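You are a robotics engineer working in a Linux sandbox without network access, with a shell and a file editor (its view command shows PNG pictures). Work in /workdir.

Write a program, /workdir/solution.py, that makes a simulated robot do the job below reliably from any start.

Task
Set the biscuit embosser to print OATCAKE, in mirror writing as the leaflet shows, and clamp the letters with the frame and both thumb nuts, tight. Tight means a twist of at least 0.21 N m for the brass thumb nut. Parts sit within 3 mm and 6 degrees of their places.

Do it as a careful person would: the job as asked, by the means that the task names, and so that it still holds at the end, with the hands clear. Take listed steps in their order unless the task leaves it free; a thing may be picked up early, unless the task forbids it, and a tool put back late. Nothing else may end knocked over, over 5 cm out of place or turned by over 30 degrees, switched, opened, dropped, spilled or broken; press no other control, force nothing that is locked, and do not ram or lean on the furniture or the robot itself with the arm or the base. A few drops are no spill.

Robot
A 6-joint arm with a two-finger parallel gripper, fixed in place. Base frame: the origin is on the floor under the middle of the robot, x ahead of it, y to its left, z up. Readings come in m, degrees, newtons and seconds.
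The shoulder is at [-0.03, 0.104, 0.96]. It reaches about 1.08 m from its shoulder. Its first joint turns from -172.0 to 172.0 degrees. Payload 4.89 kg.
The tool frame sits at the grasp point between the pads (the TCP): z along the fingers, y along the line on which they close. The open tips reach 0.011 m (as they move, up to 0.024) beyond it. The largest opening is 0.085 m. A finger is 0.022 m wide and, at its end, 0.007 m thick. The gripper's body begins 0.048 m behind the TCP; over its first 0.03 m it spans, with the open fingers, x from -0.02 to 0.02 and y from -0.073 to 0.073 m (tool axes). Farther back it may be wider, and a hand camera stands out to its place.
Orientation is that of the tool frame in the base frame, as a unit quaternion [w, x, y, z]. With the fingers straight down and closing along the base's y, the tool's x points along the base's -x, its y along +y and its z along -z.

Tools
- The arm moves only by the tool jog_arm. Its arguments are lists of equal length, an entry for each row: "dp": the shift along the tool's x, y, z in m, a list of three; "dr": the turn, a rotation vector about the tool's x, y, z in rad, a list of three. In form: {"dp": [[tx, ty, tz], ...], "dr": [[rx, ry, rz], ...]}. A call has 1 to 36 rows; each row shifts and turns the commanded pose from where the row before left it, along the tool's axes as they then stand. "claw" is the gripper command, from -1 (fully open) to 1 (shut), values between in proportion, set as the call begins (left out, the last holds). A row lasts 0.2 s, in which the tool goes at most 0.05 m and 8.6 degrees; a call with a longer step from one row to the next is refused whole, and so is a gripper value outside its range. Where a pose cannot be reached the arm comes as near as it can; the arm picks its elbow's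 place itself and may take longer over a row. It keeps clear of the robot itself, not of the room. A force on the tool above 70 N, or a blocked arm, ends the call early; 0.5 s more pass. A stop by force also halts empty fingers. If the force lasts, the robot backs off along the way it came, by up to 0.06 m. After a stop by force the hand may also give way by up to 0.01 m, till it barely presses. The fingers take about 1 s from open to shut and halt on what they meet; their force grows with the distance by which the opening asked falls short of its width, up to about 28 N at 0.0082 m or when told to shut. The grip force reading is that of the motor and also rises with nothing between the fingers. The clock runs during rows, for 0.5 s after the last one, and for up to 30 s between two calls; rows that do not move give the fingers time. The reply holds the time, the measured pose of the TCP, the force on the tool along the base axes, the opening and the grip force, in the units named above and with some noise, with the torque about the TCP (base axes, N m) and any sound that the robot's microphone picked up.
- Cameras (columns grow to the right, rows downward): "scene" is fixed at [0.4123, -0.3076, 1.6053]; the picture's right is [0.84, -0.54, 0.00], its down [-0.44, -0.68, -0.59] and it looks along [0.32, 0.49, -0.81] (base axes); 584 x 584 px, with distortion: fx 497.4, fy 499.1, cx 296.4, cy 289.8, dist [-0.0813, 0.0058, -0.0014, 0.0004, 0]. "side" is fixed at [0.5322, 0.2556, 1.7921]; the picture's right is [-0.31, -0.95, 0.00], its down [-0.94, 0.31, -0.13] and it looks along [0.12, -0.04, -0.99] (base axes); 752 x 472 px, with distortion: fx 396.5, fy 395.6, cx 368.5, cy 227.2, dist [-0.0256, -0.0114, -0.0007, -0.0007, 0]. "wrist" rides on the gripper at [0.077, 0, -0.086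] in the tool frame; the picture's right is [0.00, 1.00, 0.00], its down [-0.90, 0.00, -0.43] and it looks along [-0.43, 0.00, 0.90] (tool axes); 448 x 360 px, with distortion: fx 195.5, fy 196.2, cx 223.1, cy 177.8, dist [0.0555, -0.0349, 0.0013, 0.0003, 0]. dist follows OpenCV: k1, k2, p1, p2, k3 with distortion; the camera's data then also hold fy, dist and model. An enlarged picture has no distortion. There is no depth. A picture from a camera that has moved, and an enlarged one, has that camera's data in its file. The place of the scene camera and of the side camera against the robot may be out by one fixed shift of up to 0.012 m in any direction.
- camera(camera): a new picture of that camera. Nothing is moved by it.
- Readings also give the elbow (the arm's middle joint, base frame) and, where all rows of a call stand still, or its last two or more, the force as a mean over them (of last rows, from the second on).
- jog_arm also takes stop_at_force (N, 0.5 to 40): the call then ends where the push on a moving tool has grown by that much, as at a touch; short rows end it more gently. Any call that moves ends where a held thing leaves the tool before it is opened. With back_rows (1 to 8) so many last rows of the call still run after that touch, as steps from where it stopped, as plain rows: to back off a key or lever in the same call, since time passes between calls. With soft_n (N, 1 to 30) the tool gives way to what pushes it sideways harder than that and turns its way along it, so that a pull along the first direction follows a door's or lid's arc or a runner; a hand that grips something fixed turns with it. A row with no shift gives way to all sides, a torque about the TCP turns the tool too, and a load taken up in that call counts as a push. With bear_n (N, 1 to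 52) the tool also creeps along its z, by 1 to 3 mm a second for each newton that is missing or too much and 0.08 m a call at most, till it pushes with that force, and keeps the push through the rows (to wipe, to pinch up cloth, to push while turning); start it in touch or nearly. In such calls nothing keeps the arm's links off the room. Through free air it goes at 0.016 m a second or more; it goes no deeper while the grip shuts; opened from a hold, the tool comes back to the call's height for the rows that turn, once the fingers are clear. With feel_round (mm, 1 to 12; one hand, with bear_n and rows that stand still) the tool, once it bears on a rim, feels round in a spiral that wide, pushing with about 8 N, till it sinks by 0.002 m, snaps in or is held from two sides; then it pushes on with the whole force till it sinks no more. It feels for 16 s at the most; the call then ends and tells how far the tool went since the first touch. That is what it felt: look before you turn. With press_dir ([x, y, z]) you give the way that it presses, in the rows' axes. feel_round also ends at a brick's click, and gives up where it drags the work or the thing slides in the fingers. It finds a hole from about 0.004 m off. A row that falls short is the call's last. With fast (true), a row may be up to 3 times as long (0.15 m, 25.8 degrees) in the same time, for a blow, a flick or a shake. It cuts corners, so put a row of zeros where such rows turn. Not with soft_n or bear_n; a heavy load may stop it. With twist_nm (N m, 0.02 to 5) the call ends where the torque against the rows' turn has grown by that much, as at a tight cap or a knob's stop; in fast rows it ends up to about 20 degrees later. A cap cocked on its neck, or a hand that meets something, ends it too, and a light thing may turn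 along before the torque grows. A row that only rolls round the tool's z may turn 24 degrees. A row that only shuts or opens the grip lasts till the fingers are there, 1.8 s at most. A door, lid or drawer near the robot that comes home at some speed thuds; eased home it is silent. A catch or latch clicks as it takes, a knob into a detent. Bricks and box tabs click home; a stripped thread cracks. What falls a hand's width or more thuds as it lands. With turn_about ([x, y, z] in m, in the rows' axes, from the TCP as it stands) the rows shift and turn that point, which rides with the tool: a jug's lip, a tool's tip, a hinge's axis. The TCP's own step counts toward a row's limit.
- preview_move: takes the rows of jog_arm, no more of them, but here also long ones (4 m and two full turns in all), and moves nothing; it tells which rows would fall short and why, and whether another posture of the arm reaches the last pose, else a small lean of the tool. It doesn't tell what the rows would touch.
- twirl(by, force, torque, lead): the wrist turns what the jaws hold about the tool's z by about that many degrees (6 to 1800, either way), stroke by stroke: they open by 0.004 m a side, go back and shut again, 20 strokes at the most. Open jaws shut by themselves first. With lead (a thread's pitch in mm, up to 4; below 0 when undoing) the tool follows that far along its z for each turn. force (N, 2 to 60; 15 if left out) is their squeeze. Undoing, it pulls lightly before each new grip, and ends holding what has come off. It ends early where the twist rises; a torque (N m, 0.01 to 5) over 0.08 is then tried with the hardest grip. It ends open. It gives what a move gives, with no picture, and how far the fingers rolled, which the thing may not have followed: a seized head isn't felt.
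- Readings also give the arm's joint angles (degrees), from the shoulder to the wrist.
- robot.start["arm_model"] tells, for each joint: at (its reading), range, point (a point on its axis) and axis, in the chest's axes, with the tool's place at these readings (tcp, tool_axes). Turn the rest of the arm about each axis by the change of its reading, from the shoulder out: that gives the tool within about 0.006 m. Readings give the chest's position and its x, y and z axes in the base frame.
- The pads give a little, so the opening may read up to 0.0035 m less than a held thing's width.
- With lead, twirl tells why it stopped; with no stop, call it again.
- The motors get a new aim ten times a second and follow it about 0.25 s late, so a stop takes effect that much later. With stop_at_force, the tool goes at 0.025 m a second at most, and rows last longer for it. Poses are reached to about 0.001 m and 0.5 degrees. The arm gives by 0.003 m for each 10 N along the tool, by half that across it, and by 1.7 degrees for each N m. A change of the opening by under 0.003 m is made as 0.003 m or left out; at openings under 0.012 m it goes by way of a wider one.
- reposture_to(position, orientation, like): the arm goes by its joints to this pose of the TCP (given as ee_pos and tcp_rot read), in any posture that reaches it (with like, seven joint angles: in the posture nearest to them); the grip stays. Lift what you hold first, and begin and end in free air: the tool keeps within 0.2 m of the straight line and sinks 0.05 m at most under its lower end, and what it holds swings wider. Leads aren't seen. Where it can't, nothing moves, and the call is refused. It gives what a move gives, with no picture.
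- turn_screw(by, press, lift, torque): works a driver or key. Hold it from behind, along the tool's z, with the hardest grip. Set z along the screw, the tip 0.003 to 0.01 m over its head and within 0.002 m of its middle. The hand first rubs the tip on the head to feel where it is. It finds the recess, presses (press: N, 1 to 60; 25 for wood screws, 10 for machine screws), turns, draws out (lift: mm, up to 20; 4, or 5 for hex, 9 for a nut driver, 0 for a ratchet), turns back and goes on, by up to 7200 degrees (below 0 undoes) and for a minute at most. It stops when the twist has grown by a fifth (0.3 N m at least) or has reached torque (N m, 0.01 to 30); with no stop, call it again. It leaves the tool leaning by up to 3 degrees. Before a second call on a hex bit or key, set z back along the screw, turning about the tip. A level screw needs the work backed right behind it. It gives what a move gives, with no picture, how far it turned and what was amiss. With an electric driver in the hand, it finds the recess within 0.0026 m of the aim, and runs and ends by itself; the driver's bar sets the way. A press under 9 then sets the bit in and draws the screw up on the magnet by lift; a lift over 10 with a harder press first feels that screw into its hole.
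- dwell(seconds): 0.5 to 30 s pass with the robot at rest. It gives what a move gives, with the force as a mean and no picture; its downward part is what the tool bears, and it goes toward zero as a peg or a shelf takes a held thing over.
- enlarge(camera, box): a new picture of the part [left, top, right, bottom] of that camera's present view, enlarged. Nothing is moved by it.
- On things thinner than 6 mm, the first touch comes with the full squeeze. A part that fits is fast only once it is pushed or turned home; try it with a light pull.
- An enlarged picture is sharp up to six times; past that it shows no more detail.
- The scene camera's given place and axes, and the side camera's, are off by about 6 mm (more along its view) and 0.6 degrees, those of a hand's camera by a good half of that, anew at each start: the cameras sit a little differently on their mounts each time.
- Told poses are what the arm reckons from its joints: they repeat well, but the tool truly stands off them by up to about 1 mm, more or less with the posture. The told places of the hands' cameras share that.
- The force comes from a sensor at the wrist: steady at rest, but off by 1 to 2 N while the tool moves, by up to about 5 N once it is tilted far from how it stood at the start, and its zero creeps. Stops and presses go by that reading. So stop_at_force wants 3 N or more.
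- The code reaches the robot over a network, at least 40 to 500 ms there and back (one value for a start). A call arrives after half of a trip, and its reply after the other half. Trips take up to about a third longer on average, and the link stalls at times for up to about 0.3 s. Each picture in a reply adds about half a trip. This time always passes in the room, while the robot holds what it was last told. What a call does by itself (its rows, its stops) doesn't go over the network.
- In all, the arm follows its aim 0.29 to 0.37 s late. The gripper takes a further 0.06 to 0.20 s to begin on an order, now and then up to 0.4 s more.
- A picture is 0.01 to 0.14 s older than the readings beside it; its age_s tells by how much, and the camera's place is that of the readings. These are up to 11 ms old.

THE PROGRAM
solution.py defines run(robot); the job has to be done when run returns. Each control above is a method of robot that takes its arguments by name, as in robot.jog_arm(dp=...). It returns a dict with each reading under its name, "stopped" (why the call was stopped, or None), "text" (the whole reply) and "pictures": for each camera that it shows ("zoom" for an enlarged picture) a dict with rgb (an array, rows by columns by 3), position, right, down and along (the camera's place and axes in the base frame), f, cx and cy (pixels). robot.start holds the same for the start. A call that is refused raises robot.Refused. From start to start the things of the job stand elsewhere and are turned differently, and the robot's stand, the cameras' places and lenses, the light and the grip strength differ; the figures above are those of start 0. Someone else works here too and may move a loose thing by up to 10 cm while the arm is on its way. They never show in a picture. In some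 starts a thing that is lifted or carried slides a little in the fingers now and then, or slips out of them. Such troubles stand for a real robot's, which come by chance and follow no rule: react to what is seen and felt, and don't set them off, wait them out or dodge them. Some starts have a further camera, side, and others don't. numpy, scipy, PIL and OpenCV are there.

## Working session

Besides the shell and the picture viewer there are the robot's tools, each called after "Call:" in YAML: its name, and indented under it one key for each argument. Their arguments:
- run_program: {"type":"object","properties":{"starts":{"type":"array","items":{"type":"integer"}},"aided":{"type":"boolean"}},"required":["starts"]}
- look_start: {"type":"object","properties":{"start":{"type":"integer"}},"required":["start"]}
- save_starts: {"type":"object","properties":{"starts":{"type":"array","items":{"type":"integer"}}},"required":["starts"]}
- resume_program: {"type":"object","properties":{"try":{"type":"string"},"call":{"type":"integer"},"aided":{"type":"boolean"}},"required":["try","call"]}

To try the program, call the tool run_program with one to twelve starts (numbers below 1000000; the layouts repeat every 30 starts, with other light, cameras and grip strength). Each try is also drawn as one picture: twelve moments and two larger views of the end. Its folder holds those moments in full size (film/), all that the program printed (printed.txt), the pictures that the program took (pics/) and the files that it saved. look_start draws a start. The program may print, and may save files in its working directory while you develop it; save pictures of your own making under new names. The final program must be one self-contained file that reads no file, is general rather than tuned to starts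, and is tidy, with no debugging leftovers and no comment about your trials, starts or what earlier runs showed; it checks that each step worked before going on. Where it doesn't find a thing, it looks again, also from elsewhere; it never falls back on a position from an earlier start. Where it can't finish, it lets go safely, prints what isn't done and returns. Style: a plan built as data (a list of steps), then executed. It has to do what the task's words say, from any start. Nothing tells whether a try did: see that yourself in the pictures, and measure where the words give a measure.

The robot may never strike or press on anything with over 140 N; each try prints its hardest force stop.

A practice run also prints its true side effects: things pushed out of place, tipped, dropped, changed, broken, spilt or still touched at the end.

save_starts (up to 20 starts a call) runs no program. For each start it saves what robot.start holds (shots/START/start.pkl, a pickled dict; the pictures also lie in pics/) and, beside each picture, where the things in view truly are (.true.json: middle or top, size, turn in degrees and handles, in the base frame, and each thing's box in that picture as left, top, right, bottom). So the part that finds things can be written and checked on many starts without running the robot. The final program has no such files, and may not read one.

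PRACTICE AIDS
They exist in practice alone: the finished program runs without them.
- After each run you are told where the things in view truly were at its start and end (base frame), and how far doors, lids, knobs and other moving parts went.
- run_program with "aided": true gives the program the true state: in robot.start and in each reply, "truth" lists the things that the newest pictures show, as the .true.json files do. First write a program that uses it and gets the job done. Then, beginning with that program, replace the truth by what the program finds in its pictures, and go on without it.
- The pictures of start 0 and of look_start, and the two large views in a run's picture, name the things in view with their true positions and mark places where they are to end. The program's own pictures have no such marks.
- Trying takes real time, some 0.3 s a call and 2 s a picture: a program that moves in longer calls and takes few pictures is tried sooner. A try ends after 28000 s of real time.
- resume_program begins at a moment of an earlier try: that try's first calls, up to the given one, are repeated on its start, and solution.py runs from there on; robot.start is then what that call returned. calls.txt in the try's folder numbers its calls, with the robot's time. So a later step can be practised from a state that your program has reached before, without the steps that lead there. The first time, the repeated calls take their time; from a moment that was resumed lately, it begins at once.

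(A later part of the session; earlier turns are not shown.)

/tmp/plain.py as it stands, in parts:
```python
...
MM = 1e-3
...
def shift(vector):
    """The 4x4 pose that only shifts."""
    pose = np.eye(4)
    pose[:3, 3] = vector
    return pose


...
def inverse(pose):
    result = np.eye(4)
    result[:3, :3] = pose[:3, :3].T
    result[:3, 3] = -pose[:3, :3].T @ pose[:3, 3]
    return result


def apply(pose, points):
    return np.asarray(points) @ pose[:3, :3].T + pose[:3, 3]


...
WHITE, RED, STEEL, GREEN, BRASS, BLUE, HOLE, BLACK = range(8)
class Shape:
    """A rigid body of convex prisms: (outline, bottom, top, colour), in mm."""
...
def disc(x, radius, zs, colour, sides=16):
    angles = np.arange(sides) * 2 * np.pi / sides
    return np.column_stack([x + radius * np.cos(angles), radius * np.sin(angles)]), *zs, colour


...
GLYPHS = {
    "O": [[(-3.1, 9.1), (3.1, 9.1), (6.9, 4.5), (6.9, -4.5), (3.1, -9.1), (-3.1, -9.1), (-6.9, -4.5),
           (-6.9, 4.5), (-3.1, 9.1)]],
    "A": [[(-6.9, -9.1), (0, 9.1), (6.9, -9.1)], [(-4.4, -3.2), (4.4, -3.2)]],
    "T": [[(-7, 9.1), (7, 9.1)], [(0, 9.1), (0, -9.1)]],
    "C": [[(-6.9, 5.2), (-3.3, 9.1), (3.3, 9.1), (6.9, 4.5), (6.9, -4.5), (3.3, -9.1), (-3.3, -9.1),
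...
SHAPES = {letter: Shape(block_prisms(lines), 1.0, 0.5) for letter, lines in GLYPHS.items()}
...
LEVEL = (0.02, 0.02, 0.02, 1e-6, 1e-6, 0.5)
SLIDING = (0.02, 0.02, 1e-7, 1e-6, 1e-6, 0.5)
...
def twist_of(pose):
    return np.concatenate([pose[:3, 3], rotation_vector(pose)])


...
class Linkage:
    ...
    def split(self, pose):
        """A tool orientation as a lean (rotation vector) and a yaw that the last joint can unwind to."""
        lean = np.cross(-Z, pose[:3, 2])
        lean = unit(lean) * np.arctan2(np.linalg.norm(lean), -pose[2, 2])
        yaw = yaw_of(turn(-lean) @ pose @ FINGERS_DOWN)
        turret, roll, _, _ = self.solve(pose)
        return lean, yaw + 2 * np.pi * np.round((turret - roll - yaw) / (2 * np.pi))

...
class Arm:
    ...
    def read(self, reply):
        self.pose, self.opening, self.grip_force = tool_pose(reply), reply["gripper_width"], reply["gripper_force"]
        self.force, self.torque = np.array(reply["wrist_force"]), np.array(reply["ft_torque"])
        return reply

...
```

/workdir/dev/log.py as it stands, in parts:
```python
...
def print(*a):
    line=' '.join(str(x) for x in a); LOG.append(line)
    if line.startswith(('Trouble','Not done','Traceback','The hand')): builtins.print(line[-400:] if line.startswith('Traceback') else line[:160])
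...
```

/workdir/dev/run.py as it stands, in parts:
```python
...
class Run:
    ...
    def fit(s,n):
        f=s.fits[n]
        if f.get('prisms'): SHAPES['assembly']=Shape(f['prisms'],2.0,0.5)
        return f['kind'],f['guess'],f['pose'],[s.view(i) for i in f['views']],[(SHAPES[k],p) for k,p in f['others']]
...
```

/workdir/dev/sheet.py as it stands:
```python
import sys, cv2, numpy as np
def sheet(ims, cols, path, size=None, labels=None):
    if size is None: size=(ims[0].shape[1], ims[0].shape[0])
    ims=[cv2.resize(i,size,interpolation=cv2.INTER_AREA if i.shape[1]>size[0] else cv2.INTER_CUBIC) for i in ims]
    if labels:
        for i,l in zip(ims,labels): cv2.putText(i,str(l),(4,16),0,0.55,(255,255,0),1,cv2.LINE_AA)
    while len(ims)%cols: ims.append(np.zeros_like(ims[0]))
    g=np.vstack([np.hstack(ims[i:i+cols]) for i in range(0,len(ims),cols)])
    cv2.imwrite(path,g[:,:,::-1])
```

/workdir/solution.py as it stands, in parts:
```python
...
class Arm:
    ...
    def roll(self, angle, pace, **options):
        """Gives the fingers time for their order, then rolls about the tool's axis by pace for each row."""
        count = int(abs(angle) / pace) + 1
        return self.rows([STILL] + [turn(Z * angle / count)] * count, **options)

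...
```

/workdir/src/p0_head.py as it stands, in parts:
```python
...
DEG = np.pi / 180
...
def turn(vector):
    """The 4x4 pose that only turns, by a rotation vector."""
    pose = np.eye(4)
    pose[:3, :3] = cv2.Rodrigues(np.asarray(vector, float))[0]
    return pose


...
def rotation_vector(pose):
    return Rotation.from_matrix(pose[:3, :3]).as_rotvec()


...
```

View /workdir/dev/a.png

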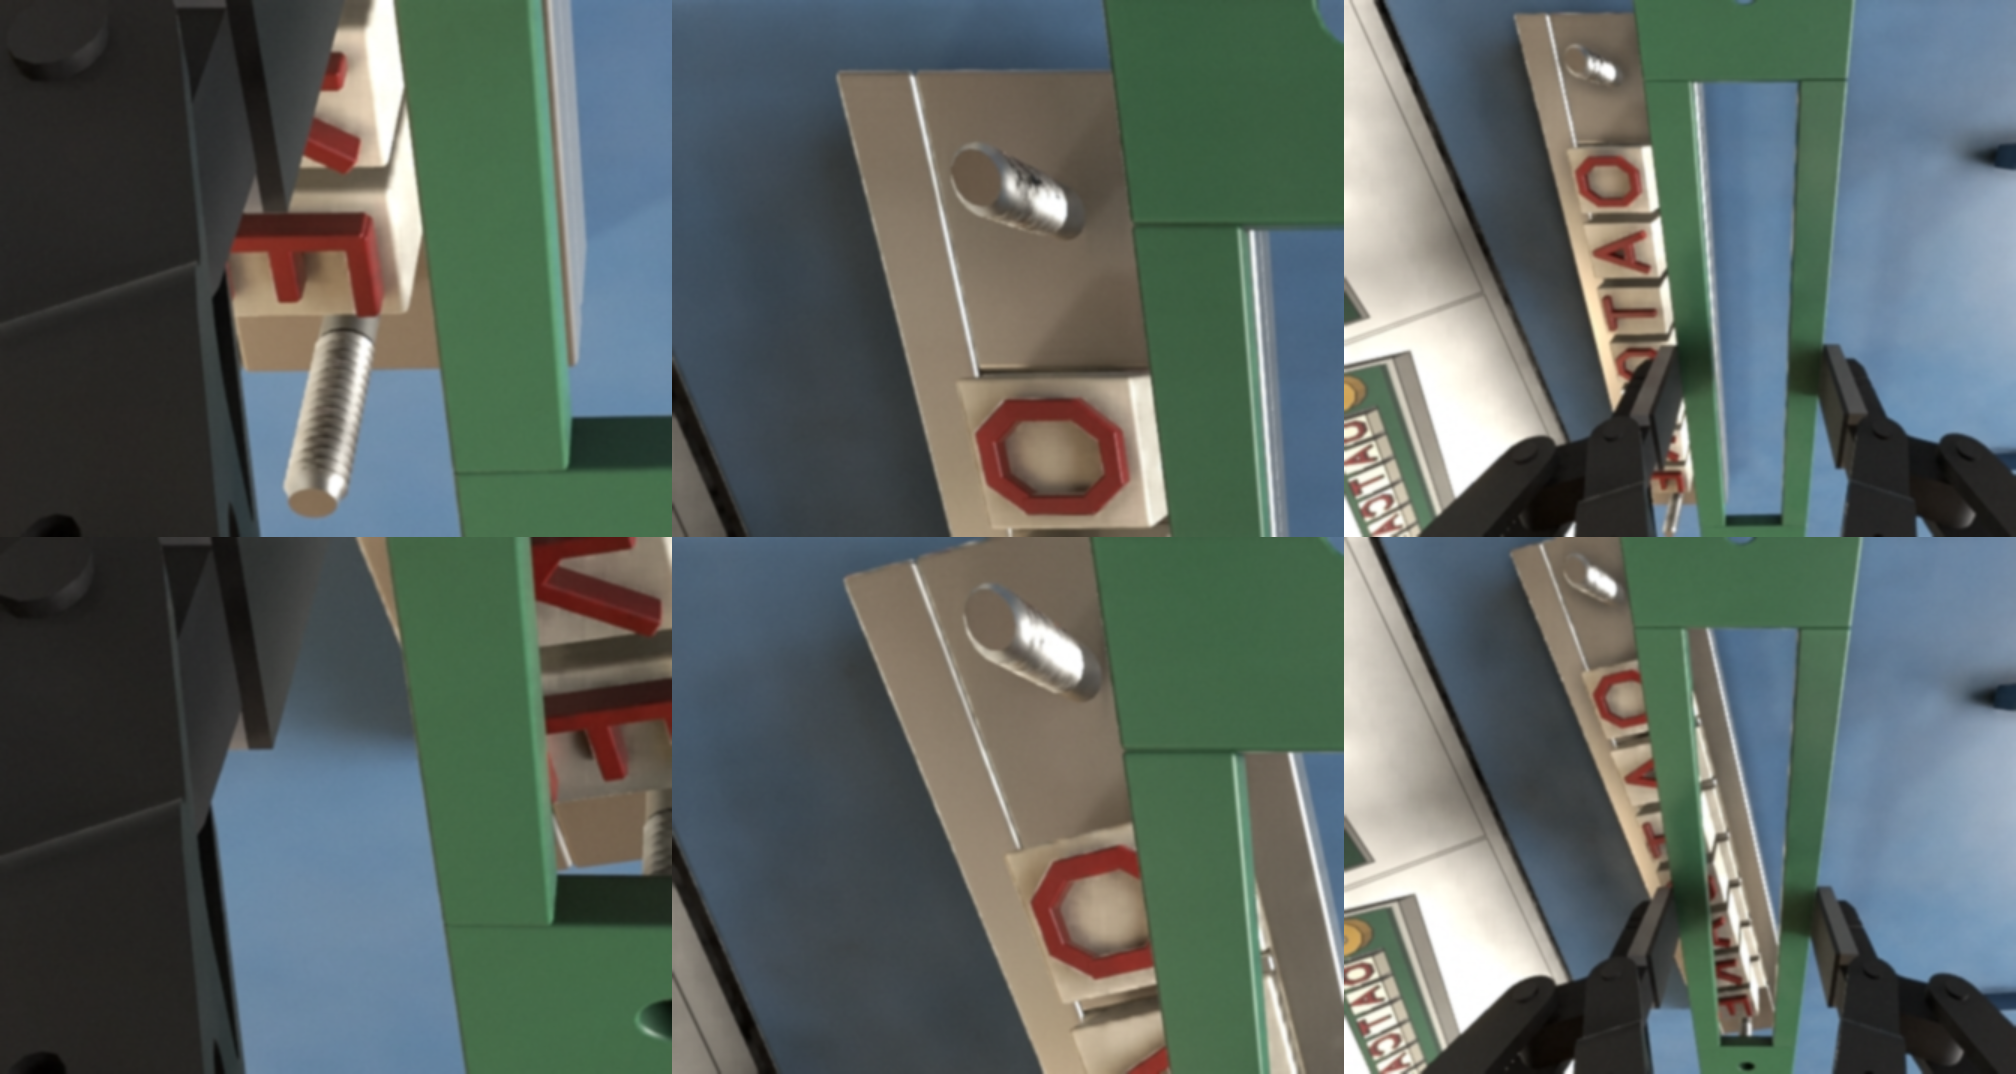

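```bash
cd /workdir/dev; cat lib.py | head -40; cat > k4.py <<'EOF'
from run import *
import re
TIP=Shape([disc(0,4,(-18,-3),STEEL),disc(0,2.8,(-3,0),STEEL)],1.0,0.2)
for d in sorted(glob.glob('/workdir/runs/018_*')+glob.glob('/workdir/runs/022_*')):
    R=Run(d.split('/')[-1]); L=open(R.dir+'/log.txt').read().split('\n')
    for i,l in enumerate(L):
        if 'lower 0.026' in l:
            n=int(re.match(r'\s*fit(\d+)',L[i-1]).group(1)); k,g,p,V,O=R.fit(n)
            res=next(x for x in L[i:] if 'lowered' in x)
            letters=[(Shape(R.fits[n]['prisms'][len(SHAPES['bed'].prisms):],3.0),p)]
            b,sb=fit(SHAPES['bed'],p,V,O+letters,SLIDING,(1.2,0.8,0.5))
            ends=lambda q: np.round((apply(inverse(p)@q,[[-.112,0,0],[.112,0,0]])-[[-.112,0,0],[.112,0,0]])[:,:2].ravel()*1e3,1)
            S=[]
            for s in(-1,1):
                gs=p@shift([s*.112,0,.048]); st,ss=fit(TIP,gs,V,O+letters,(2*MM,2*MM,1e-7,1e-6,1e-6,1e-6),(2,1.2,0.6)); S+=[*np.round((inverse(gs)@st)[:2,3]*1e3,1),round(ss,2)]
            tool=V[0].hand[0][1]; far=np.sign((inverse(p)@tool)[0,0])
            print(d[-7:],'far%+d'%far,'prev',ends(g),'bed',ends(b),'%.2f'%sb,'studs',np.array(S),res.split('lowered')[1][:30])
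EOF
python3 k4.py
```

```text
import glob
for _f in sorted(glob.glob('/workdir/src/p[0-9]*.py')):
    exec(compile(open(_f).read(), _f, 'exec'))
import pickle, time, json
from sheet import sheet
def draw(view, shape, pose, others=(), scale=2):
    im = cv2.resize(np.clip(view.rgb,0,255).astype(np.uint8), None, fx=scale, fy=scale, interpolation=cv2.INTER_CUBIC)
    o = Outline(view, shape, pose, others)
    if len(o.points):
        for (u,v),w in zip(view.project(apply(pose,o.points)), o.weights):
            cv2.circle(im, (int(((u+.5)*scale-.5)*16), int(((v+.5)*scale-.5)*16)), 14, (0,255,0) if w>0.5 else (255,0,255), -1, cv2.LINE_AA, 4)
    return im
def show(T): return '%s yaw %.2f tilt %.2f'%(np.round(T[:3,3]*1e3,2), yaw_of(T)/DEG, tilt_of(T)/DEG)
def load_view(d,lens,opening=None):
    v=View(dict(f=d['f'],cx=d['centre'][0],cy=d['centre'][1],rgb=d['rgb']),d['told'],lens,(hand_shape(opening or d.get('opening',85)),d['tool']))
    v.rgb=d['rgb'].astype(np.float32); return v
def tw(T): return np.round(twist_of(T)*[1e3,1e3,1e3,57.3,57.3,57.3],2)
def draw_found(view,shape,pose,others=(),scale=2,gamma=0.6):
    im=cv2.resize((255*(np.clip(view.rgb,0,255)/255)**gamma).astype(np.uint8),None,fx=scale,fy=scale,interpolation=cv2.INTER_CUBIC)
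    o=Outline(view,shape,pose,others)
    if len(o.points):
        o.search(pose,0.5*MM); m=o.residuals(pose)[0]
        allowed=max(1.0,0.3*MM/np.median(view.pixel_size(apply(pose,o.points))))
        for (u,v),t,mm in zip(view.project(apply(pose,o.points)),o.trust,m):
            cv2.circle(im,(int(((u+.5)*scale-.5)*16),int(((v+.5)*scale-.5)*16)),24,(0,255,0) if t>0.5 and abs(mm)<allowed else (255,255,0) if t>0.5 else (0,120,255),-1,cv2.LINE_AA,4)
    return im
start10 far+1 prev [-0.  -0.1 -0.  -1. ] bed [ 0.2 -0.1  0.2 -0.1] 0.65 studs [ 0.7   0.1   0.9   0.   -0.4   0.59]  True [-0.34  0.31 -1.16  0.16
start14 far+1 prev [-0.8 -0.3 -0.8 -0.5] bed [-0.3  0.5 -0.3 -0. ] 0.77 studs [ 0.    0.    0.   -0.3  -0.4   0.62]  True [-0.56 -0.12 -1.03 -0.45
start29 far+1 prev [-0.3 -0.1 -0.3 -0.7] bed [-0.  -0.2 -0.  -0.1] 0.68 studs [ 0.    0.    0.   -0.5  -0.8   0.69]  True [ 0.13 -0.07 -0.66  0.08
start35 far+1 prev [-0.5 -0.6 -0.5 -0.6] bed [-0.1  0.  -0.1 -0. ] 0.76 studs [ 0.1  -0.1   0.76 -0.4  -0.3   0.64]  True [ 0.06  0.01 -0.94  0.13
start37 far+1 prev [ 0.2 -0.1  0.2  0. ] bed [0.  0.6 0.  0.1] 0.69 studs [ 0.    0.    0.   -0.   -0.3   0.68]  True [-0.37 -0.15 -0.25  0.  
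_start6 far+1 prev [-0.1 -0.2 -0.1 -1.2] bed [ 0.4 -0.1  0.4  0.1] 0.59 studs [ 0.4  -0.1   0.92  0.4  -0.4   0.63]  True [ 0.    0.32 -0.75  0.32
start35 far+1 prev [-0.4 -0.4 -0.4 -1. ] bed [-0.1  0.1 -0.1  0.1] 0.79 studs [ 0.1  -0.1   0.77 -0.2  -0.1   0.66]  False [ -0.35  -0.56 -18.19  
start35 far+1 prev [-0.  -0.1 -0.  -0.2] bed [-0.1  0.1 -0.1  0. ] 0.81 studs [ 0.1  -0.3   0.71 -0.5  -0.7   0.71]  True [-0.98  0.43 -1.18  1.89
start61 far+1 prev [ 0.3 -0.6  0.3 -0. ] bed [ 0.2 -0.1  0.2 -0.2] 0.68 studs [ 0.8  -0.5   0.93 -0.2  -0.7   0.67]  True [ 0.63 -0.04 -2.   -0.24
start62 far+1 prev [-0.3 -0.5 -0.3 -0.2] bed [0.  0.4 0.  0.1] 0.72 studs [ 0.2   0.    0.86  0.   -0.    0.73]  False [  0.12  -0.45 -18.05  
start62 far+1 prev [-0.1 -0.2 -0.1  0.2] bed [0.1 0.1 0.1 0.2] 0.72 studs [ 0.    0.    0.   -0.   -0.    0.71]  True [ 2.01  0.05  0.31  0.  
start68 far+1 prev [-0.2 -0.7 -0.2 -0.5] bed [ 0.5  0.3  0.5 -0.1] 0.70 studs [ 0.1   0.2   0.95  0.2  -0.8   0.72]  False [  0.1   -0.1  -18.36  
start68 far+1 prev [-0.2  0.3 -0.2  0.3] bed [ 0.5  0.1  0.5 -0.1] 0.77 studs [ 0.5   0.2   0.94  0.2  -0.8   0.75]  True [ 0.33  0.76 -0.77 -0.24
start73 far-1 prev [ 0.  -0.6  0.  -0.6] bed [-0.4  0.  -0.4 -0.2] 0.73 studs [ 0.    0.    0.   -0.9  -0.4   0.71]  True [-0.12  0.07 -0.44 -0.12
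start75 far-1 prev [ 0.3  0.   0.3 -0.2] bed [-0.6 -0.1 -0.6  0. ] 0.77 studs [ 0.4  -0.6   0.85  0.2  -0.1   0.92]  True [ 0.13  0.4  -0.82  0.  
start76 far+1 prev [-0.5 -1.1 -0.5 -0.3] bed [ 0.   0.7  0.  -0. ] 0.70 studs [ 0.2  -0.6   0.94 -0.1  -0.2   0.72]  False [ 0.34  0.28 -4.51 -0.0
start76 far+1 prev [ 0.1 -0.2  0.1 -0.1] bed [ 0.1  0.5  0.1 -0. ] 0.69 studs [ 0.    0.    0.   -0.   -0.2   0.56]  True [-0.23  0.22 -0.94 -0.02
start80 far+1 prev [ 0.  -0.2  0.  -0.7] bed [ 0.7  1.1  0.7 -0. ] 0.80 studs [ 0.    0.    0.    0.4  -0.8   0.61]  False [  0.42  -0.16 -17.97  
start80 far+1 prev [-0.1 -0.4 -0.1  0. ] bed [0.7 0.6 0.7 0. ] 0.61 studs [ 0.    0.    0.    0.4  -0.8   0.71]  True [-1.13  3.93  0.21 -0.  
start81 far+1 prev [-0.3 -0.6 -0.3 -0.7] bed [ 0.6 -0.3  0.5  0.5] 0.73 studs [ 0.1  -0.6   1.    0.2  -0.4   0.62]  False [ -0.17  -0.18 -12.04  
start81 far+1 prev [-0.8 -0.1 -0.8 -0.7] bed [0.5 0.  0.5 0.2] 0.73 studs [-0.6  -0.1   0.88  0.3  -0.6   0.59]  False [ -0.12   0.2  -12.07  
start81 far+1 prev [ 0.  -0.3 -0.  -1. ] bed [0.4 0.1 0.4 0.2] 0.75 studs [-0.6  -0.3   0.95  0.5  -0.4   0.55]  False [-0.2  -0.05 -4.78  0.0
start81 far+1 prev [-0.2 -0.2 -0.2 -0.2] bed [ 0.2 -0.   0.2  0.1] 0.66 studs [-0.6  -0.2   0.96  0.5   0.2   0.53]  True [ 0.05  0.2  -1.45 -0.11
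start85 far-1 prev [-0.  -0.4 -0.  -0.1] bed [-0.2 -0.4 -0.2 -0. ] 0.73 studs [-0.2  -0.4   0.67 -0.7  -0.3   0.98]  True [ 0.29 -0.14 -0.82  0.03
start88 far+1 prev [-0.4 -0.5 -0.4 -1. ] bed [-0.1 -0.1 -0.1 -0.1] 0.75 studs [ 0.    0.    0.   -0.4  -0.5   0.68]  True [-0.03 -0.   -0.72  0.08
```

```bash
cd /workdir; cat src/p0_head.py > solution.py; cat >> solution.py <<'EOF'
def run(robot):
    def pose(r):
        p=shift(r['ee_pos']); p[:3,:3]=Rotation.from_quat(np.roll(r['tcp_rot'],-1)).as_matrix(); return p
    P0=pose(robot.start); aim=[P0]
    def go(T,still=3,**k):
        s=inverse(aim[0])@T; r=robot.jog_arm(dp=[s[:3,3].tolist()]+[[0,0,0]]*still,dr=[rotation_vector(s).tolist()]+[[0,0,0]]*still,**k); aim[0]=pose(r)if r['stopped'] else T
        R=P0[:3,:3].T; d=inverse(P0)@pose(r)
        return np.r_[d[:3,3]*1e3,rotation_vector(d)[2]/DEG],R@r['wrist_force'],R@r['ft_torque']
    np.set_printoptions(suppress=True,precision=2,linewidth=200)
    for dx,dy,dyaw in [(0,0,0),(0,-1,0),(0,1,0),(1,0,0),(-1,0,0),(0,0,0.5),(0,0,-0.5)]:
        B=P0@shift([dx*MM,dy*MM,0])@turn(Z*dyaw*DEG)
        _,F0,T0=go(B,5); print('offset',dx,dy,dyaw,F0,T0)
        for z in (3,4,5,6,7,8,9,10):
            d,F,T=go(B@shift(Z*z*MM))
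            if z>3: print('  ',d,np.round(F-F0,1),T-T0)
            if abs((T-T0)[1])>0.13: break
        go(B)
EOF
```

```text
(no output)
```

Call:
resume_program:
  try: "022_start81"
  call: 398

```text
start 81: the program ran to its end; ended at 844 s after 52 calls; force stops 0; side effects: ws frame is still touched; picture: runs/023_start81/film.png
truly, at the start (base frame, m): embosser bed middle [0.874, 0.173, 0.774], turned 87.0 degrees; letter o block middle [0.915, 0.363, 0.766], turned -60.0 degrees; letter a block middle [0.911, -0.028, 0.766], turned 154.0 degrees; letter t block middle [0.925, 0.455, 0.765], turned -94.0 degrees; letter c block middle [0.783, 0.076, 0.766], turned 9.0 degrees; letter a block middle [0.653, -0.138, 0.766], turned 19.0 degrees; letter k block middle [0.588, 0.433, 0.751], turned -32.0 degrees; letter e block middle [0.847, -0.111, 0.766], turned 141.0 degrees; clamp frame middle [0.675, 0.2, 0.767], turned -90.0 degrees; brass thumb nut middle [0.717, 0.482, 0.758], turned 85.0 degrees; brass thumb nut middle [0.588, -0.032, 0.748], turned -12.0 degrees; letter l block middle [0.765, 0.0, 0.766], turned -81.0 degrees
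truly, at the end (base frame, m): embosser bed middle [0.874, 0.173, 0.774], turned 87.0 degrees; letter o block middle [0.869, 0.095, 0.778], turned -93.0 degrees; letter a block middle [0.871, 0.121, 0.777], turned -93.0 degrees; letter t block middle [0.873, 0.147, 0.777], turned -93.0 degrees; letter c block middle [0.875, 0.173, 0.778], turned -93.0 degrees; letter a block middle [0.876, 0.199, 0.777], turned -94.0 degrees; letter k block middle [0.877, 0.225, 0.777], turned -94.0 degrees; letter e block middle [0.879, 0.25, 0.778], turned -93.0 degrees; clamp frame middle [0.875, 0.173, 0.804], turned -93.0 degrees; brass thumb nut middle [0.717, 0.482, 0.758], turned 85.0 degrees; brass thumb nut middle [0.588, -0.032, 0.748], turned -12.0 degrees; blue prep board middle [0.785, 0.2, 0.752], turned -90.0 degrees; embosser leaflet middle [1.058, 0.2, 0.873], turned -90.0 degrees; letter l block middle [0.765, 0.0, 0.766], turned -81.0 degrees; letter r block middle [0.855, 0.47, 0.766], turned -94.0 degrees
truly, parts that move: counter bell button slides from 0 (shut) to 4 (open) mm: -0 at the start, -0 to -0 on the way, -0 at the end; next customer button slides from 0 (shut) to 4 (open) mm: -0 at the start, -0 to -0 on the way, -0 at the end
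offset 0 0 0 [0.61 0.07 1.8 ] [ 0.03 -0.08 -0.01]
   [-0.11 -0.18  3.9   0.  ] [-0.7  0.2 -0.1] [-0.01  0.11 -0.02]
   [ 0.09 -0.18  5.5   0.  ] [-0.5  0.2 -0.1] [-0.03  0.04 -0.03]
   [ 0.1  -0.18  5.9   0.  ] [-0.3  0.3 -0.1] [ 0.    0.02 -0.03]
   [ 0.   -0.07  7.3   0.  ] [-0.5 -0.1  0.1] [-0.06  0.06 -0.02]
   [ 0.01 -0.07  7.7   0.  ] [-0.7  0.1  0. ] [-0.    0.09 -0.  ]
   [ 0.01 -0.06  9.5   0.  ] [-0.6  0.6 -0.3] [ 0.04  0.07 -0.02]
   [ 0.01 -0.06  9.9   0.  ] [-0.7  0.4 -0.2] [ 0.02  0.07 -0.02]
offset 0 -1 0 [-0.08  0.22  2.2 ] [ 0.03  0.01 -0.02]
   [ 0.36 -0.71  3.6   0.08] [ 0.2  1.  -2.4] [ 0.02 -0.25  0.05]
offset 0 1 0 [0.33 0.39 1.9 ] [ 0.06 -0.05 -0.02]
   [0.05 0.62 4.1  0.  ] [-0.3  0.   0. ] [ 0.    0.04 -0.  ]
   [0.48 1.09 5.09 0.  ] [-0.2 -0.6 -0.1] [-0.08  0.05  0.02]
   [0.67 0.88 5.8  0.  ] [-0.3 -0.5 -0.1] [-0.07  0.05  0.02]
   [0.59 1.19 7.09 0.  ] [-0.4 -0.7 -0.2] [-0.09  0.08  0.02]
   [0.46 0.71 8.3  0.  ] [-0.7 -0.6 -0.3] [-0.07  0.13  0.02]
   [0.58 1.   8.99 0.  ] [-0.4 -0.7 -0.2] [-0.09  0.08  0.02]
   [ 0.46  0.62 10.4   0.  ] [-0.4 -0.1 -0.4] [-0.01  0.07  0.02]
offset 1 0 0 [-0.18  0.32  2.2 ] [ 0.06  0.03 -0.  ]
   [1.31 0.03 4.3  0.  ] [ 0.5 -0.2 -0.3] [-0.02 -0.05 -0.01]
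   [ 1.1  -0.15  5.2   0.  ] [ 0.5 -0.  -0.3] [-0.01 -0.06 -0.01]
   [1.32 0.14 6.   0.  ] [ 0.5  0.3 -0.2] [ 0.01 -0.08 -0.02]
   [1.22 0.05 7.2  0.  ] [ 0.1  0.1 -0.1] [-0.01 -0.02 -0.02]
   [1.12 0.06 7.9  0.  ] [ 0.2 -0.  -0.3] [-0.03 -0.04 -0.02]
   [1.13 0.16 9.4  0.  ] [ 0.1  0.1 -0.2] [-0.02  0.   -0.03]
   [1.13 0.17 9.9  0.  ] [-0.  -0.1 -0.5] [-0.05  0.   -0.03]
offset -1 0 0 [0.23 0.4  2.4 ] [ 0.07 -0.04 -0.02]
   [-0.11 -0.18  4.1  -0.08] [ 0.2  0.1 -1.8] [-0.08 -0.02 -0.06]
   [-0.2  -0.07  4.8   0.  ] [-0.  -0.2 -0.5] [-0.1   0.02 -0.03]
   [-0.1  -0.17  6.3   0.  ] [ 0.2 -0.4 -0.8] [-0.13 -0.02 -0.04]
   [-0.19  0.04  7.    0.  ] [ 0.3 -0.3 -0.6] [-0.09 -0.03 -0.02]
   [-0.19  0.05  8.3   0.  ] [ 0.2 -0.4 -0.6] [-0.1  -0.01 -0.02]
   [-0.19  0.05  8.7   0.  ] [ 0.1 -0.4 -0.5] [-0.1  -0.   -0.01]
   [-0.4  -0.13 10.4   0.  ] [-0.2 -0.4 -0.3] [-0.1   0.06 -0.01]
offset 0 0 0.5 [-0.1   0.01  1.8 ] [ 0.01  0.01 -0.  ]
   [ 0.67 -0.53  3.4   0.57] [-0.3  0.1 -1.9] [-0.   -0.21 -0.01]
offset 0 0 -0.5 [0.21 0.1  2.2 ] [ 0.01 -0.04 -0.01]
   [ 0.46 -0.62  3.1  -0.49] [-0.3  0.1 -2.7] [ 0.04  0.29 -0.  ]
```

```bash
cd /workdir; for s in 35 62 68 76; do grep -A22 "lower 0.026" runs/022_start$s/log.txt | sed '/put_nut/,$d' | cut -c1-175; echo; done; grep -B3 "lowered False" runs/022_*/log.txt | grep -v "lower 0\|^--" | grep -A1 "bear_n" | cut -c10-190 | sed 's/log.txt//' | head -70
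```

```text
#199 t362 v69 lower 0.026 0.003 0
     #205 {'dp': 17, 'stop_at_force': 6} p [866.  150.1 809.9] F [0.1, 0.2, 0.4] T [-0.02, -0.01, 0.02] w 0.052 stopped in row 10: the force on the tool changed by as much as 
     #206 {'dp': 4, 'bear_n': 8} p [866.1 150.1 809.7] F [-1.6, 0.1, 7.8] T [0.0, 0.14, 0.03] w 0.052 None
#206 t379 v69   lowered False [ -0.35  -0.56 -18.19  -0.19   0.06   0.11]
#211 t382 v72   hold change [-0.   -0.01 -0.01 -0.03  0.05 -0.02] total [ 0.17  0.02  0.2  -0.06  0.15 -0.01] v 69 [0.96]
       fit47 assembly v [72, 73, 74] [ 0.01  0.18  0.    0.   -0.    0.02] 0.74
#214 t382 v75 lower 0.026 0.003 1
     #220 {'dp': 17, 'stop_at_force': 6} p [865.9 149.3 810. ] F [-0.4, -0.1, 0.9] T [-0.01, 0.01, 0.05] w 0.052 stopped in row 10: the force on the tool changed by as much as
     #221 {'dp': 4, 'bear_n': 8} p [865.8 149.2 809.9] F [-0.1, 0.1, 6.0] T [-0.09, 0.14, 0.05] w 0.052 None
     #222 {'dp': 4, 'bear_n': 5, 'feel_round': 4} p [865.3 150.7 792.7] F [-0.2, -0.2, -0.3] T [0.05, 0.05, 0.07] w 0.052 stopped in row 4: it sank and bears again, or is held
#222 t405 v75   lowered True [-0.98  0.43 -1.18  1.89  0.17  0.15]
       fit48 frame v [75, 76, 77] [-0.81 -0.1   0.76 -0.   -0.01 -0.12] 0.92

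#222 t354 v75 lower 0.026 0.003 0
     #228 {'dp': 17, 'stop_at_force': 6} p [816.7 115.7 810.7] F [-0.3, 0.5, 0.9] T [0.02, -0.05, -0.04] w 0.0518 stopped in row 9: the force on the tool changed by as much as
     #229 {'dp': 4, 'bear_n': 8} p [816.7 115.7 810.6] F [-1.5, 0.4, 6.6] T [0.01, 0.03, -0.04] w 0.0518 None
#229 t368 v75   lowered False [  0.12  -0.45 -18.05  -0.17  -0.06   0.02]
#234 t371 v78   hold change [ 0.06 -0.   -0.05 -0.01  0.02 -0.08] total [ 0.36 -0.26 -0.34 -0.02  0.1  -0.03] v 75 [0.71, 0.72, 0.71, 0.65, 0.64, 0.71, 0.71, 0.66, 0.67]
       fit49 assembly v [78, 79, 80] [ 0.14 -0.02  0.    0.   -0.   -0.09] 0.69
#237 t371 v81 lower 0.026 0.003 1
     #243 {'dp': 17, 'stop_at_force': 6} p [816.1 115.7 806. ] F [-0.1, 0.8, -1.2] T [-0.11, 0.0, 0.01] w 0.0518 stopped in row 12: the force on the tool changed by as much as
     #244 {'dp': 4, 'bear_n': 8} p [816.1 115.9 797.2] F [-0.1, -0.3, 2.2] T [0.25, -0.12, 0.02] w 0.0518 None
     #245 {'dp': 4, 'bear_n': 5, 'feel_round': 4} p [815.7 113.9 792.3] F [-0.9, 1.5, 0.9] T [-0.02, -0.04, -0.07] w 0.0518 stopped in row 4: it sank and bears again, or is he
#245 t391 v81   lowered True [ 2.01  0.05  0.31  0.    0.06 -0.24]
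       fit50 frame v [81, 82, 83] [ 1.77 -0.11  0.43  0.    0.43  0.44] 0.80

#290 t516 v93 lower 0.026 0.003 0
     #296 {'dp': 17, 'stop_at_force': 6} p [865.9 151.4 810.6] F [-0.3, 0.3, 0.4] T [-0.08, 0.05, -0.02] w 0.052 stopped in row 8: the force on the tool changed by as much as 
     #297 {'dp': 4, 'bear_n': 8} p [866.  151.3 810.3] F [-1.6, -0.3, 7.6] T [0.05, 0.2, -0.02] w 0.052 None
#297 t532 v93   lowered False [  0.1   -0.1  -18.36  -0.24  -0.42   0.05]
#302 t535 v96   hold change [ 0.46  0.05 -0.1  -0.    0.11 -0.15] total [ 1.35 -0.12 -0.37  0.    0.12 -0.22] v 93 [0.84]
       fit56 assembly v [96, 97, 98] [ 0.17 -0.28  0.   -0.   -0.   -0.01] 0.75
#305 t535 v99 lower 0.026 0.003 1
     #311 {'dp': 17, 'stop_at_force': 6} p [864.8 151.4 792.8] F [0.4, -0.2, 0.6] T [-0.02, 0.1, 0.0] w 0.052 stopped in row 17: the force on the tool changed by as much as wa
#311 t550 v99   lowered True [ 0.33  0.76 -0.77 -0.24 -0.2  -0.29]
       fit57 frame v [99, 100, 101] [ 0.2  -0.82  1.01  0.    0.22  0.37] 0.82

#336 t641 v121 lower 0.026 0.003 0
     #342 {'dp': 17, 'stop_at_force': 6} p [903.6 197.6 796.5] F [-1.7, 0.2, -0.4] T [-0.13, 0.07, -0.16] w 0.0519 stopped in row 17: the force on the tool changed by as much 
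     #343 {'dp': 4, 'bear_n': 8} p [903.7 197.6 796.4] F [-3.3, -1.6, 6.5] T [-0.15, 0.16, -0.15] w 0.0519 None
#343 t658 v121   lowered False [ 0.34  0.28 -4.51 -0.02  0.03 -0.2 ]
#348 t662 v124   hold change [ 0.11  0.02 -3.87 -0.01  0.    0.09] total [ 0.03 -0.02 -3.78 -0.01  0.13 -0.1 ] v 121 [0.48, 0.85, 0.85]
       fit77 assembly v [124, 125, 126] [-0.11  0.15  0.    0.   -0.   -0.01] 0.69
#351 t662 v127 lower 0.026 0.003 1
#357 t677 v127   lowered True [-0.23  0.22 -0.94 -0.02  0.03 -0.14]
       fit78 frame v [127, 128, 129] [-0.03 -0.36  1.53  0.    0.23  0.21] 0.77

start35/-     #206 {'dp': 4, 'bear_n': 8} p [866.1 150.1 809.7] F [-1.6, 0.1, 7.8] T [0.0, 0.14, 0.03] w 0.052 None
start35/:#206 t379 v69   lowered False [ -0.35  -0.56 -18.19  -0.19   0.06   0.11]

start61/-     #206 {'dp': 4, 'bear_n': 8} p [779.5 201.4 807.3] F [-2.1, 0.0, 6.6] T [-0.09, -0.05, -0.01] w 0.026 None
start61/:#206 t374 v71   lowered False [ 0.14  0.49 -8.03 -0.09  0.05  0.  ]

start62/-     #229 {'dp': 4, 'bear_n': 8} p [816.7 115.7 810.6] F [-1.5, 0.4, 6.6] T [0.01, 0.03, -0.04] w 0.0518 None
start62/:#229 t368 v75   lowered False [  0.12  -0.45 -18.05  -0.17  -0.06   0.02]

start68/-     #144 {'dp': 4, 'bear_n': 8} p [865.5  72.5 805.5] F [-2.3, -0.5, 7.5] T [0.01, 0.1, 0.08] w 0.026 None
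start68/:#144 t281 v48   lowered False [-0.19  0.36 -6.64 -0.24 -0.05  0.11]

start68/-     #197 {'dp': 4, 'bear_n': 8} p [865.6 201.5 806.5] F [-3.2, 1.0, 7.8] T [-0.11, 0.02, -0.01] w 0.026 None
start68/:#197 t368 v63   lowered False [ 0.16  0.16 -7.23 -0.1  -0.25  0.18]

start68/-     #297 {'dp': 4, 'bear_n': 8} p [866.  151.3 810.3] F [-1.6, -0.3, 7.6] T [0.05, 0.2, -0.02] w 0.052 None
start68/:#297 t532 v93   lowered False [  0.1   -0.1  -18.36  -0.24  -0.42   0.05]

start75/-     #552 {'dp': 4, 'bear_n': 8} p [835.7  56.8 804.8] F [-2.6, -0.1, 7.9] T [0.12, 0.16, -0.01] w 0.026 None
start75/:#552 t1096 v260   lowered False [-0.64  0.03 -6.63  0.12  0.33  0.09]

start75/-     #608 {'dp': 4, 'bear_n': 8} p [841.7 185.5 801.1] F [-0.4, -0.5, -0.3] T [0.12, 0.12, 0.04] w 0.026 None
start75/:#608 t1185 v275   lowered False [ 0.44 -0.18 -3.14 -0.34  0.14  0.13]

start75/-     #641 {'dp': 4, 'bear_n': 8} p [840.7 159.2 805.9] F [-0.1, 3.8, 7.7] T [0.16, 0.09, 0.03] w 0.026 None
start75/:#641 t1232 v284   lowered False [ 1.32  0.44 -7.11  0.09  0.04 -0.18]

start75/-     #830 {'dp': 4, 'bear_n': 8} p [844.2 245.8 819.9] F [2.2, 2.2, 1.4] T [0.17, 0.13, -0.01] w 0.0299 None
start75/:#830 t1535 v323   lowered False [-0.64  0.19 -7.74  0.08 -0.28 -0.04]

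start76/-     #258 {'dp': 4, 'bear_n': 8} p [898.6 248.  810.6] F [-1.4, 0.4, 8.2] T [-0.13, 0.11, -0.01] w 0.0261 None
start76/:#258 t523 v93   lowered False [  0.02   0.45 -11.12   0.01  -0.22   0.14]

start76/-     #343 {'dp': 4, 'bear_n': 8} p [903.7 197.6 796.4] F [-3.3, -1.6, 6.5] T [-0.15, 0.16, -0.15] w 0.0519 None
start76/:#343 t658 v121   lowered False [ 0.34  0.28 -4.51 -0.02  0.03 -0.2 ]

start76/-     #483 {'dp': 4, 'bear_n': 8} p [890.6 308.1 826.2] F [-2.3, -0.5, 7.6] T [0.02, 0.02, 0.02] w 0.0293 None
start76/:#483 t907 v144   lowered False [  0.63  -0.08 -12.76   0.4    0.09  -0.07]

start80/-     #173 {'dp': 4, 'bear_n': 8} p [865.5  70.8 804. ] F [-3.0, -2.3, 8.4] T [-0.03, 0.06, 0.02] w 0.026 None
start80/:#173 t350 v62   lowered False [-0.74 -0.14 -7.32  0.04 -0.16 -0.14]

start80/-     #250 {'dp': 4, 'bear_n': 8} p [865.9 228.1 805.2] F [-3.1, -2.7, 7.9] T [-0.11, 0.12, 0.04] w 0.026 None
start80/:#250 t504 v90   lowered False [-0.14  0.2  -6.92  0.04 -0.15 -0.03]

start80/-     #371 {'dp': 4, 'bear_n': 8} p [866.3 150.1 808.7] F [-1.5, 0.9, -0.5] T [-0.2, 0.19, -0.25] w 0.0521 None
start80/:#371 t715 v126   lowered False [  0.42  -0.16 -17.97  -0.24   0.23   0.19]

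start81/-     #244 {'dp': 4, 'bear_n': 8} p [869.6  94.7 802.1] F [-1.2, -0.6, -1.1] T [-0.02, -0.02, 0.01] w 0.026 None
start81/:#244 t493 v94   lowered False [-0.39 -0.25 -3.88  0.08 -0.22 -0.05]

start81/-     #315 {'dp': 4, 'bear_n': 8} p [877.8 223.4 805.5] F [-4.3, 1.2, 7.5] T [0.11, -0.05, 0.04] w 0.026 None
start81/:#315 t615 v111   lowered False [ 0.51  0.34 -8.52 -0.13  0.19  0.27]

start81/-     #400 {'dp': 4, 'bear_n': 8} p [875.  173.4 803.6] F [-1.2, -0.1, 5.4] T [-0.12, 0.03, 0.03] w 0.0521 None
start81/:#400 t756 v139   lowered False [ -0.17  -0.18 -12.04  -0.17   0.4   -0.12]

start81/-     #461 {'dp': 4, 'bear_n': 8} p [850.  163.3 804. ] F [-3.0, 0.3, 8.3] T [-0.02, 0.09, 0.02] w 0.0521 None
start81/:#461 t861 v166   lowered False [ -0.12   0.2  -12.07  -0.04   0.31   0.07]

start81/-     #522 {'dp': 4, 'bear_n': 8} p [825.8 157.7 796.4] F [-0.4, -0.2, 1.1] T [0.3, 0.05, 0.06] w 0.0521 None
start81/:#522 t966 v193   lowered False [-0.2  -0.05 -4.78  0.09 -0.55  0.03]

start81/-     #559 {'dp': 4, 'bear_n': 8} p [860.4  51.9 825.6] F [-1.2, -0.1, 6.8] T [0.03, 0.09, 0.01] w 0.0292 None
start81/:#559 t1022 v206   lowered False [ -0.12   0.73 -12.65  -0.05   0.3    0.01]

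start81/-     #721 {'dp': 4, 'bear_n': 8} p [791.4 261.9 825.3] F [-1.5, -1.0, 7.2] T [0.09, 0.07, 0.03] w 0.0275 None
start81/:#721 t1322 v234   lowered False [  0.1   -0.21 -13.06   0.16   0.01   0.08]

start88/-     #66 {'dp': 4, 'bear_n': 8} p [865.6 174.8 805.9] F [-3.1, 0.4, 8.0] T [-0.03, -0.06, -0.04] w 0.0259 None
```

```bash
cd /workdir/dev; cat > k5.py <<'EOF'
from run import *
import re
rows=[]
for d in sorted(glob.glob('/workdir/runs/018_*')+glob.glob('/workdir/runs/022_*')):
    R=Run(d.split('/')[-1]); L=open(R.dir+'/log.txt').read().split('\n')
    for i,l in enumerate(L):
        if 'lower 0.026 0.003 0' in l:
            n=int(re.match(r'\s*fit(\d+)',L[i-1]).group(1)); k,g,p,V,O=R.fit(n)
            res=next(x for x in L[i:] if 'lowered' in x)
            # reference: the last three fits of the bed by its own edges
            ref=[f['pose'] for f in R.fits[:n] if f['kind']=='bed'][-3:]
            ends=lambda q: (apply(inverse(p)@q,[[-.112,0,0],[.112,0,0]])-[[-.112,0,0],[.112,0,0]])[:,:2].ravel()*1e3
            r=np.mean([ends(q) for q in ref],0)
            b,sb=fit(SHAPES['assembly'],p,V,O,LEVEL,(1.5,0.8,0.5))
            letters=[(Shape(R.fits[n]['prisms'][len(SHAPES['bed'].prisms):],3.0),p)]
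            c,sc=fit(SHAPES['bed'],b,V,O+letters,LEVEL,(1.0,0.6))
            ch=np.mean([twist_of(inverse(f['guess'])@f['pose'])[:2] for f in R.fits[:n] if f['kind'] in GLYPHS][-7:],0)*1e3
            print(d[-7:],'lvl %.1f'%(p[2,3]*1e3),'ref',r.round(1),'asmL',ends(b).round(1),'dz %.1f'%((b-p)[2,3]*1e3),'%.2f'%sb,'bedL',ends(c).round(1),'dz %.1f'%((c-p)[2,3]*1e3),'%.2f'%sc,res.split('lowered')[1][:24], max(c['gripper_force'] or 0 for c in R.D['calls']))
            break
EOF
python3 k5.py
```

```text
start10 lvl 749.8 ref [ 0.8  0.2  0.8 -1.1] asmL [ 0.  -0.2  0.  -0.6] dz 1.1 0.76 bedL [ 0.2 -0.2  0.2 -0.6] dz 0.9 0.68  True [-0.34  0.31 -1.16 35.8
start14 lvl 750.3 ref [-0.7  0.7 -0.7  0.1] asmL [ 0.  -0.1  0.  -0.3] dz 0.6 0.73 bedL [-0.   0.7 -0.   0.4] dz -0.9 0.80  True [-0.56 -0.12 -1.03 33.5
start29 lvl 750.2 ref [-0.6 -0.2 -0.6  0.3] asmL [-0.  -0.1 -0.  -0.1] dz 0.4 0.73 bedL [-0.2 -0.3 -0.2 -0.3] dz 0.6 0.66  True [ 0.13 -0.07 -0.66 40.7
start35 lvl 749.9 ref [-0.6 -0.5 -0.6 -0.2] asmL [-0.1 -0.2 -0.1 -0.3] dz 0.6 0.81 bedL [-0.2 -0.  -0.2 -0.1] dz 0.1 0.76  True [ 0.06  0.01 -0.94 21.7
start37 lvl 750.3 ref [ 0.2 -0.1  0.2 -0. ] asmL [ 0. -0.  0. -0.] dz 0.1 0.78 bedL [0.1 0.1 0.1 0.2] dz -0.3 0.69  True [-0.37 -0.15 -0.25 36.6
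_start6 lvl 750.3 ref [ 0.2  0.2  0.2 -0.8] asmL [ 0.1 -0.1  0.1 -0.6] dz 1.2 0.70 bedL [ 0.4 -0.2  0.4 -0.7] dz 1.5 0.62  True [ 0.    0.32 -0.75 45.7
start35 lvl 750.0 ref [-0.6 -0.3 -0.6 -0.4] asmL [-0.  -0.2 -0.  -0.4] dz 0.8 0.75 bedL [-0.2  0.1 -0.2 -0. ] dz 0.2 0.78  False [ -0.35  -0.56 -1 21.7
start61 lvl 750.3 ref [ 1.8  0.2  1.8 -0.5] asmL [-0.  0. -0.  0.] dz -0.0 0.69 bedL [ 0.3 -0.   0.3  0.2] dz -0.6 0.64  True [ 0.63 -0.04 -2.   42.7
start62 lvl 750.5 ref [-0.   0.  -0.  -0.3] asmL [-0.1 -0.1 -0.1 -0.2] dz 0.8 0.75 bedL [0.  0.3 0.  0.2] dz -0.0 0.69  False [  0.12  -0.45 -1 31.5
start68 lvl 749.9 ref [-0.3 -0.4 -0.3 -0.1] asmL [ 0.  -0.3  0.  -0.5] dz 1.1 0.76 bedL [ 0.2 -0.1  0.2 -0.7] dz 1.2 0.70  False [  0.1   -0.1  -1 31.6
start73 lvl 749.6 ref [-0.  -0.1 -0.  -0.3] asmL [-0.2 -0.6 -0.2 -0.1] dz 1.0 0.73 bedL [-0.3 -0.3 -0.3 -0.3] dz 0.6 0.76  True [-0.12  0.07 -0.44 31.7
start75 lvl 749.4 ref [ 0.5 -0.   0.5  0.3] asmL [ 0.  -0.4  0.  -0.1] dz 0.9 0.72 bedL [ 0.1 -0.4  0.1 -0.2] dz 0.9 0.77  True [ 0.13  0.4  -0.82 37.5
start76 lvl 750.2 ref [-0.8 -0.4 -0.8  0.1] asmL [-0.1 -0.3 -0.1 -0.4] dz 0.8 0.75 bedL [-0.1  0.2 -0.1 -0.3] dz 0.6 0.68  False [ 0.34  0.28 -4.5 34.6
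start80 lvl 748.6 ref [ 1.2  0.4  1.2 -0.7] asmL [ 0.1 -0.3  0.1 -0.9] dz 1.8 0.80 bedL [ 0.3  0.1  0.3 -0.9] dz 1.7 0.81  False [  0.42  -0.16 -1 22.7
start81 lvl 749.5 ref [ 0.7 -0.3  0.7 -0.7] asmL [ 0.1 -0.4  0.1 -0.3] dz 1.2 0.71 bedL [ 0.3 -0.5  0.3 -0. ] dz 1.0 0.75  False [ -0.17  -0.18 -1 40.5
start85 lvl 750.1 ref [ 0.2 -0.5  0.2 -0.1] asmL [-0.  -0.1 -0.  -0. ] dz 0.2 0.72 bedL [-0.3 -0.3 -0.3  0. ] dz -0.2 0.75  True [ 0.29 -0.14 -0.82 42.6
start88 lvl 750.0 ref [-0.9 -0.4 -0.9 -0.4] asmL [ 0.  -0.   0.  -0.2] dz 0.5 0.77 bedL [-0.3 -0.2 -0.3 -0.4] dz 0.5 0.77  True [-0.03 -0.   -0.72 43.6
```

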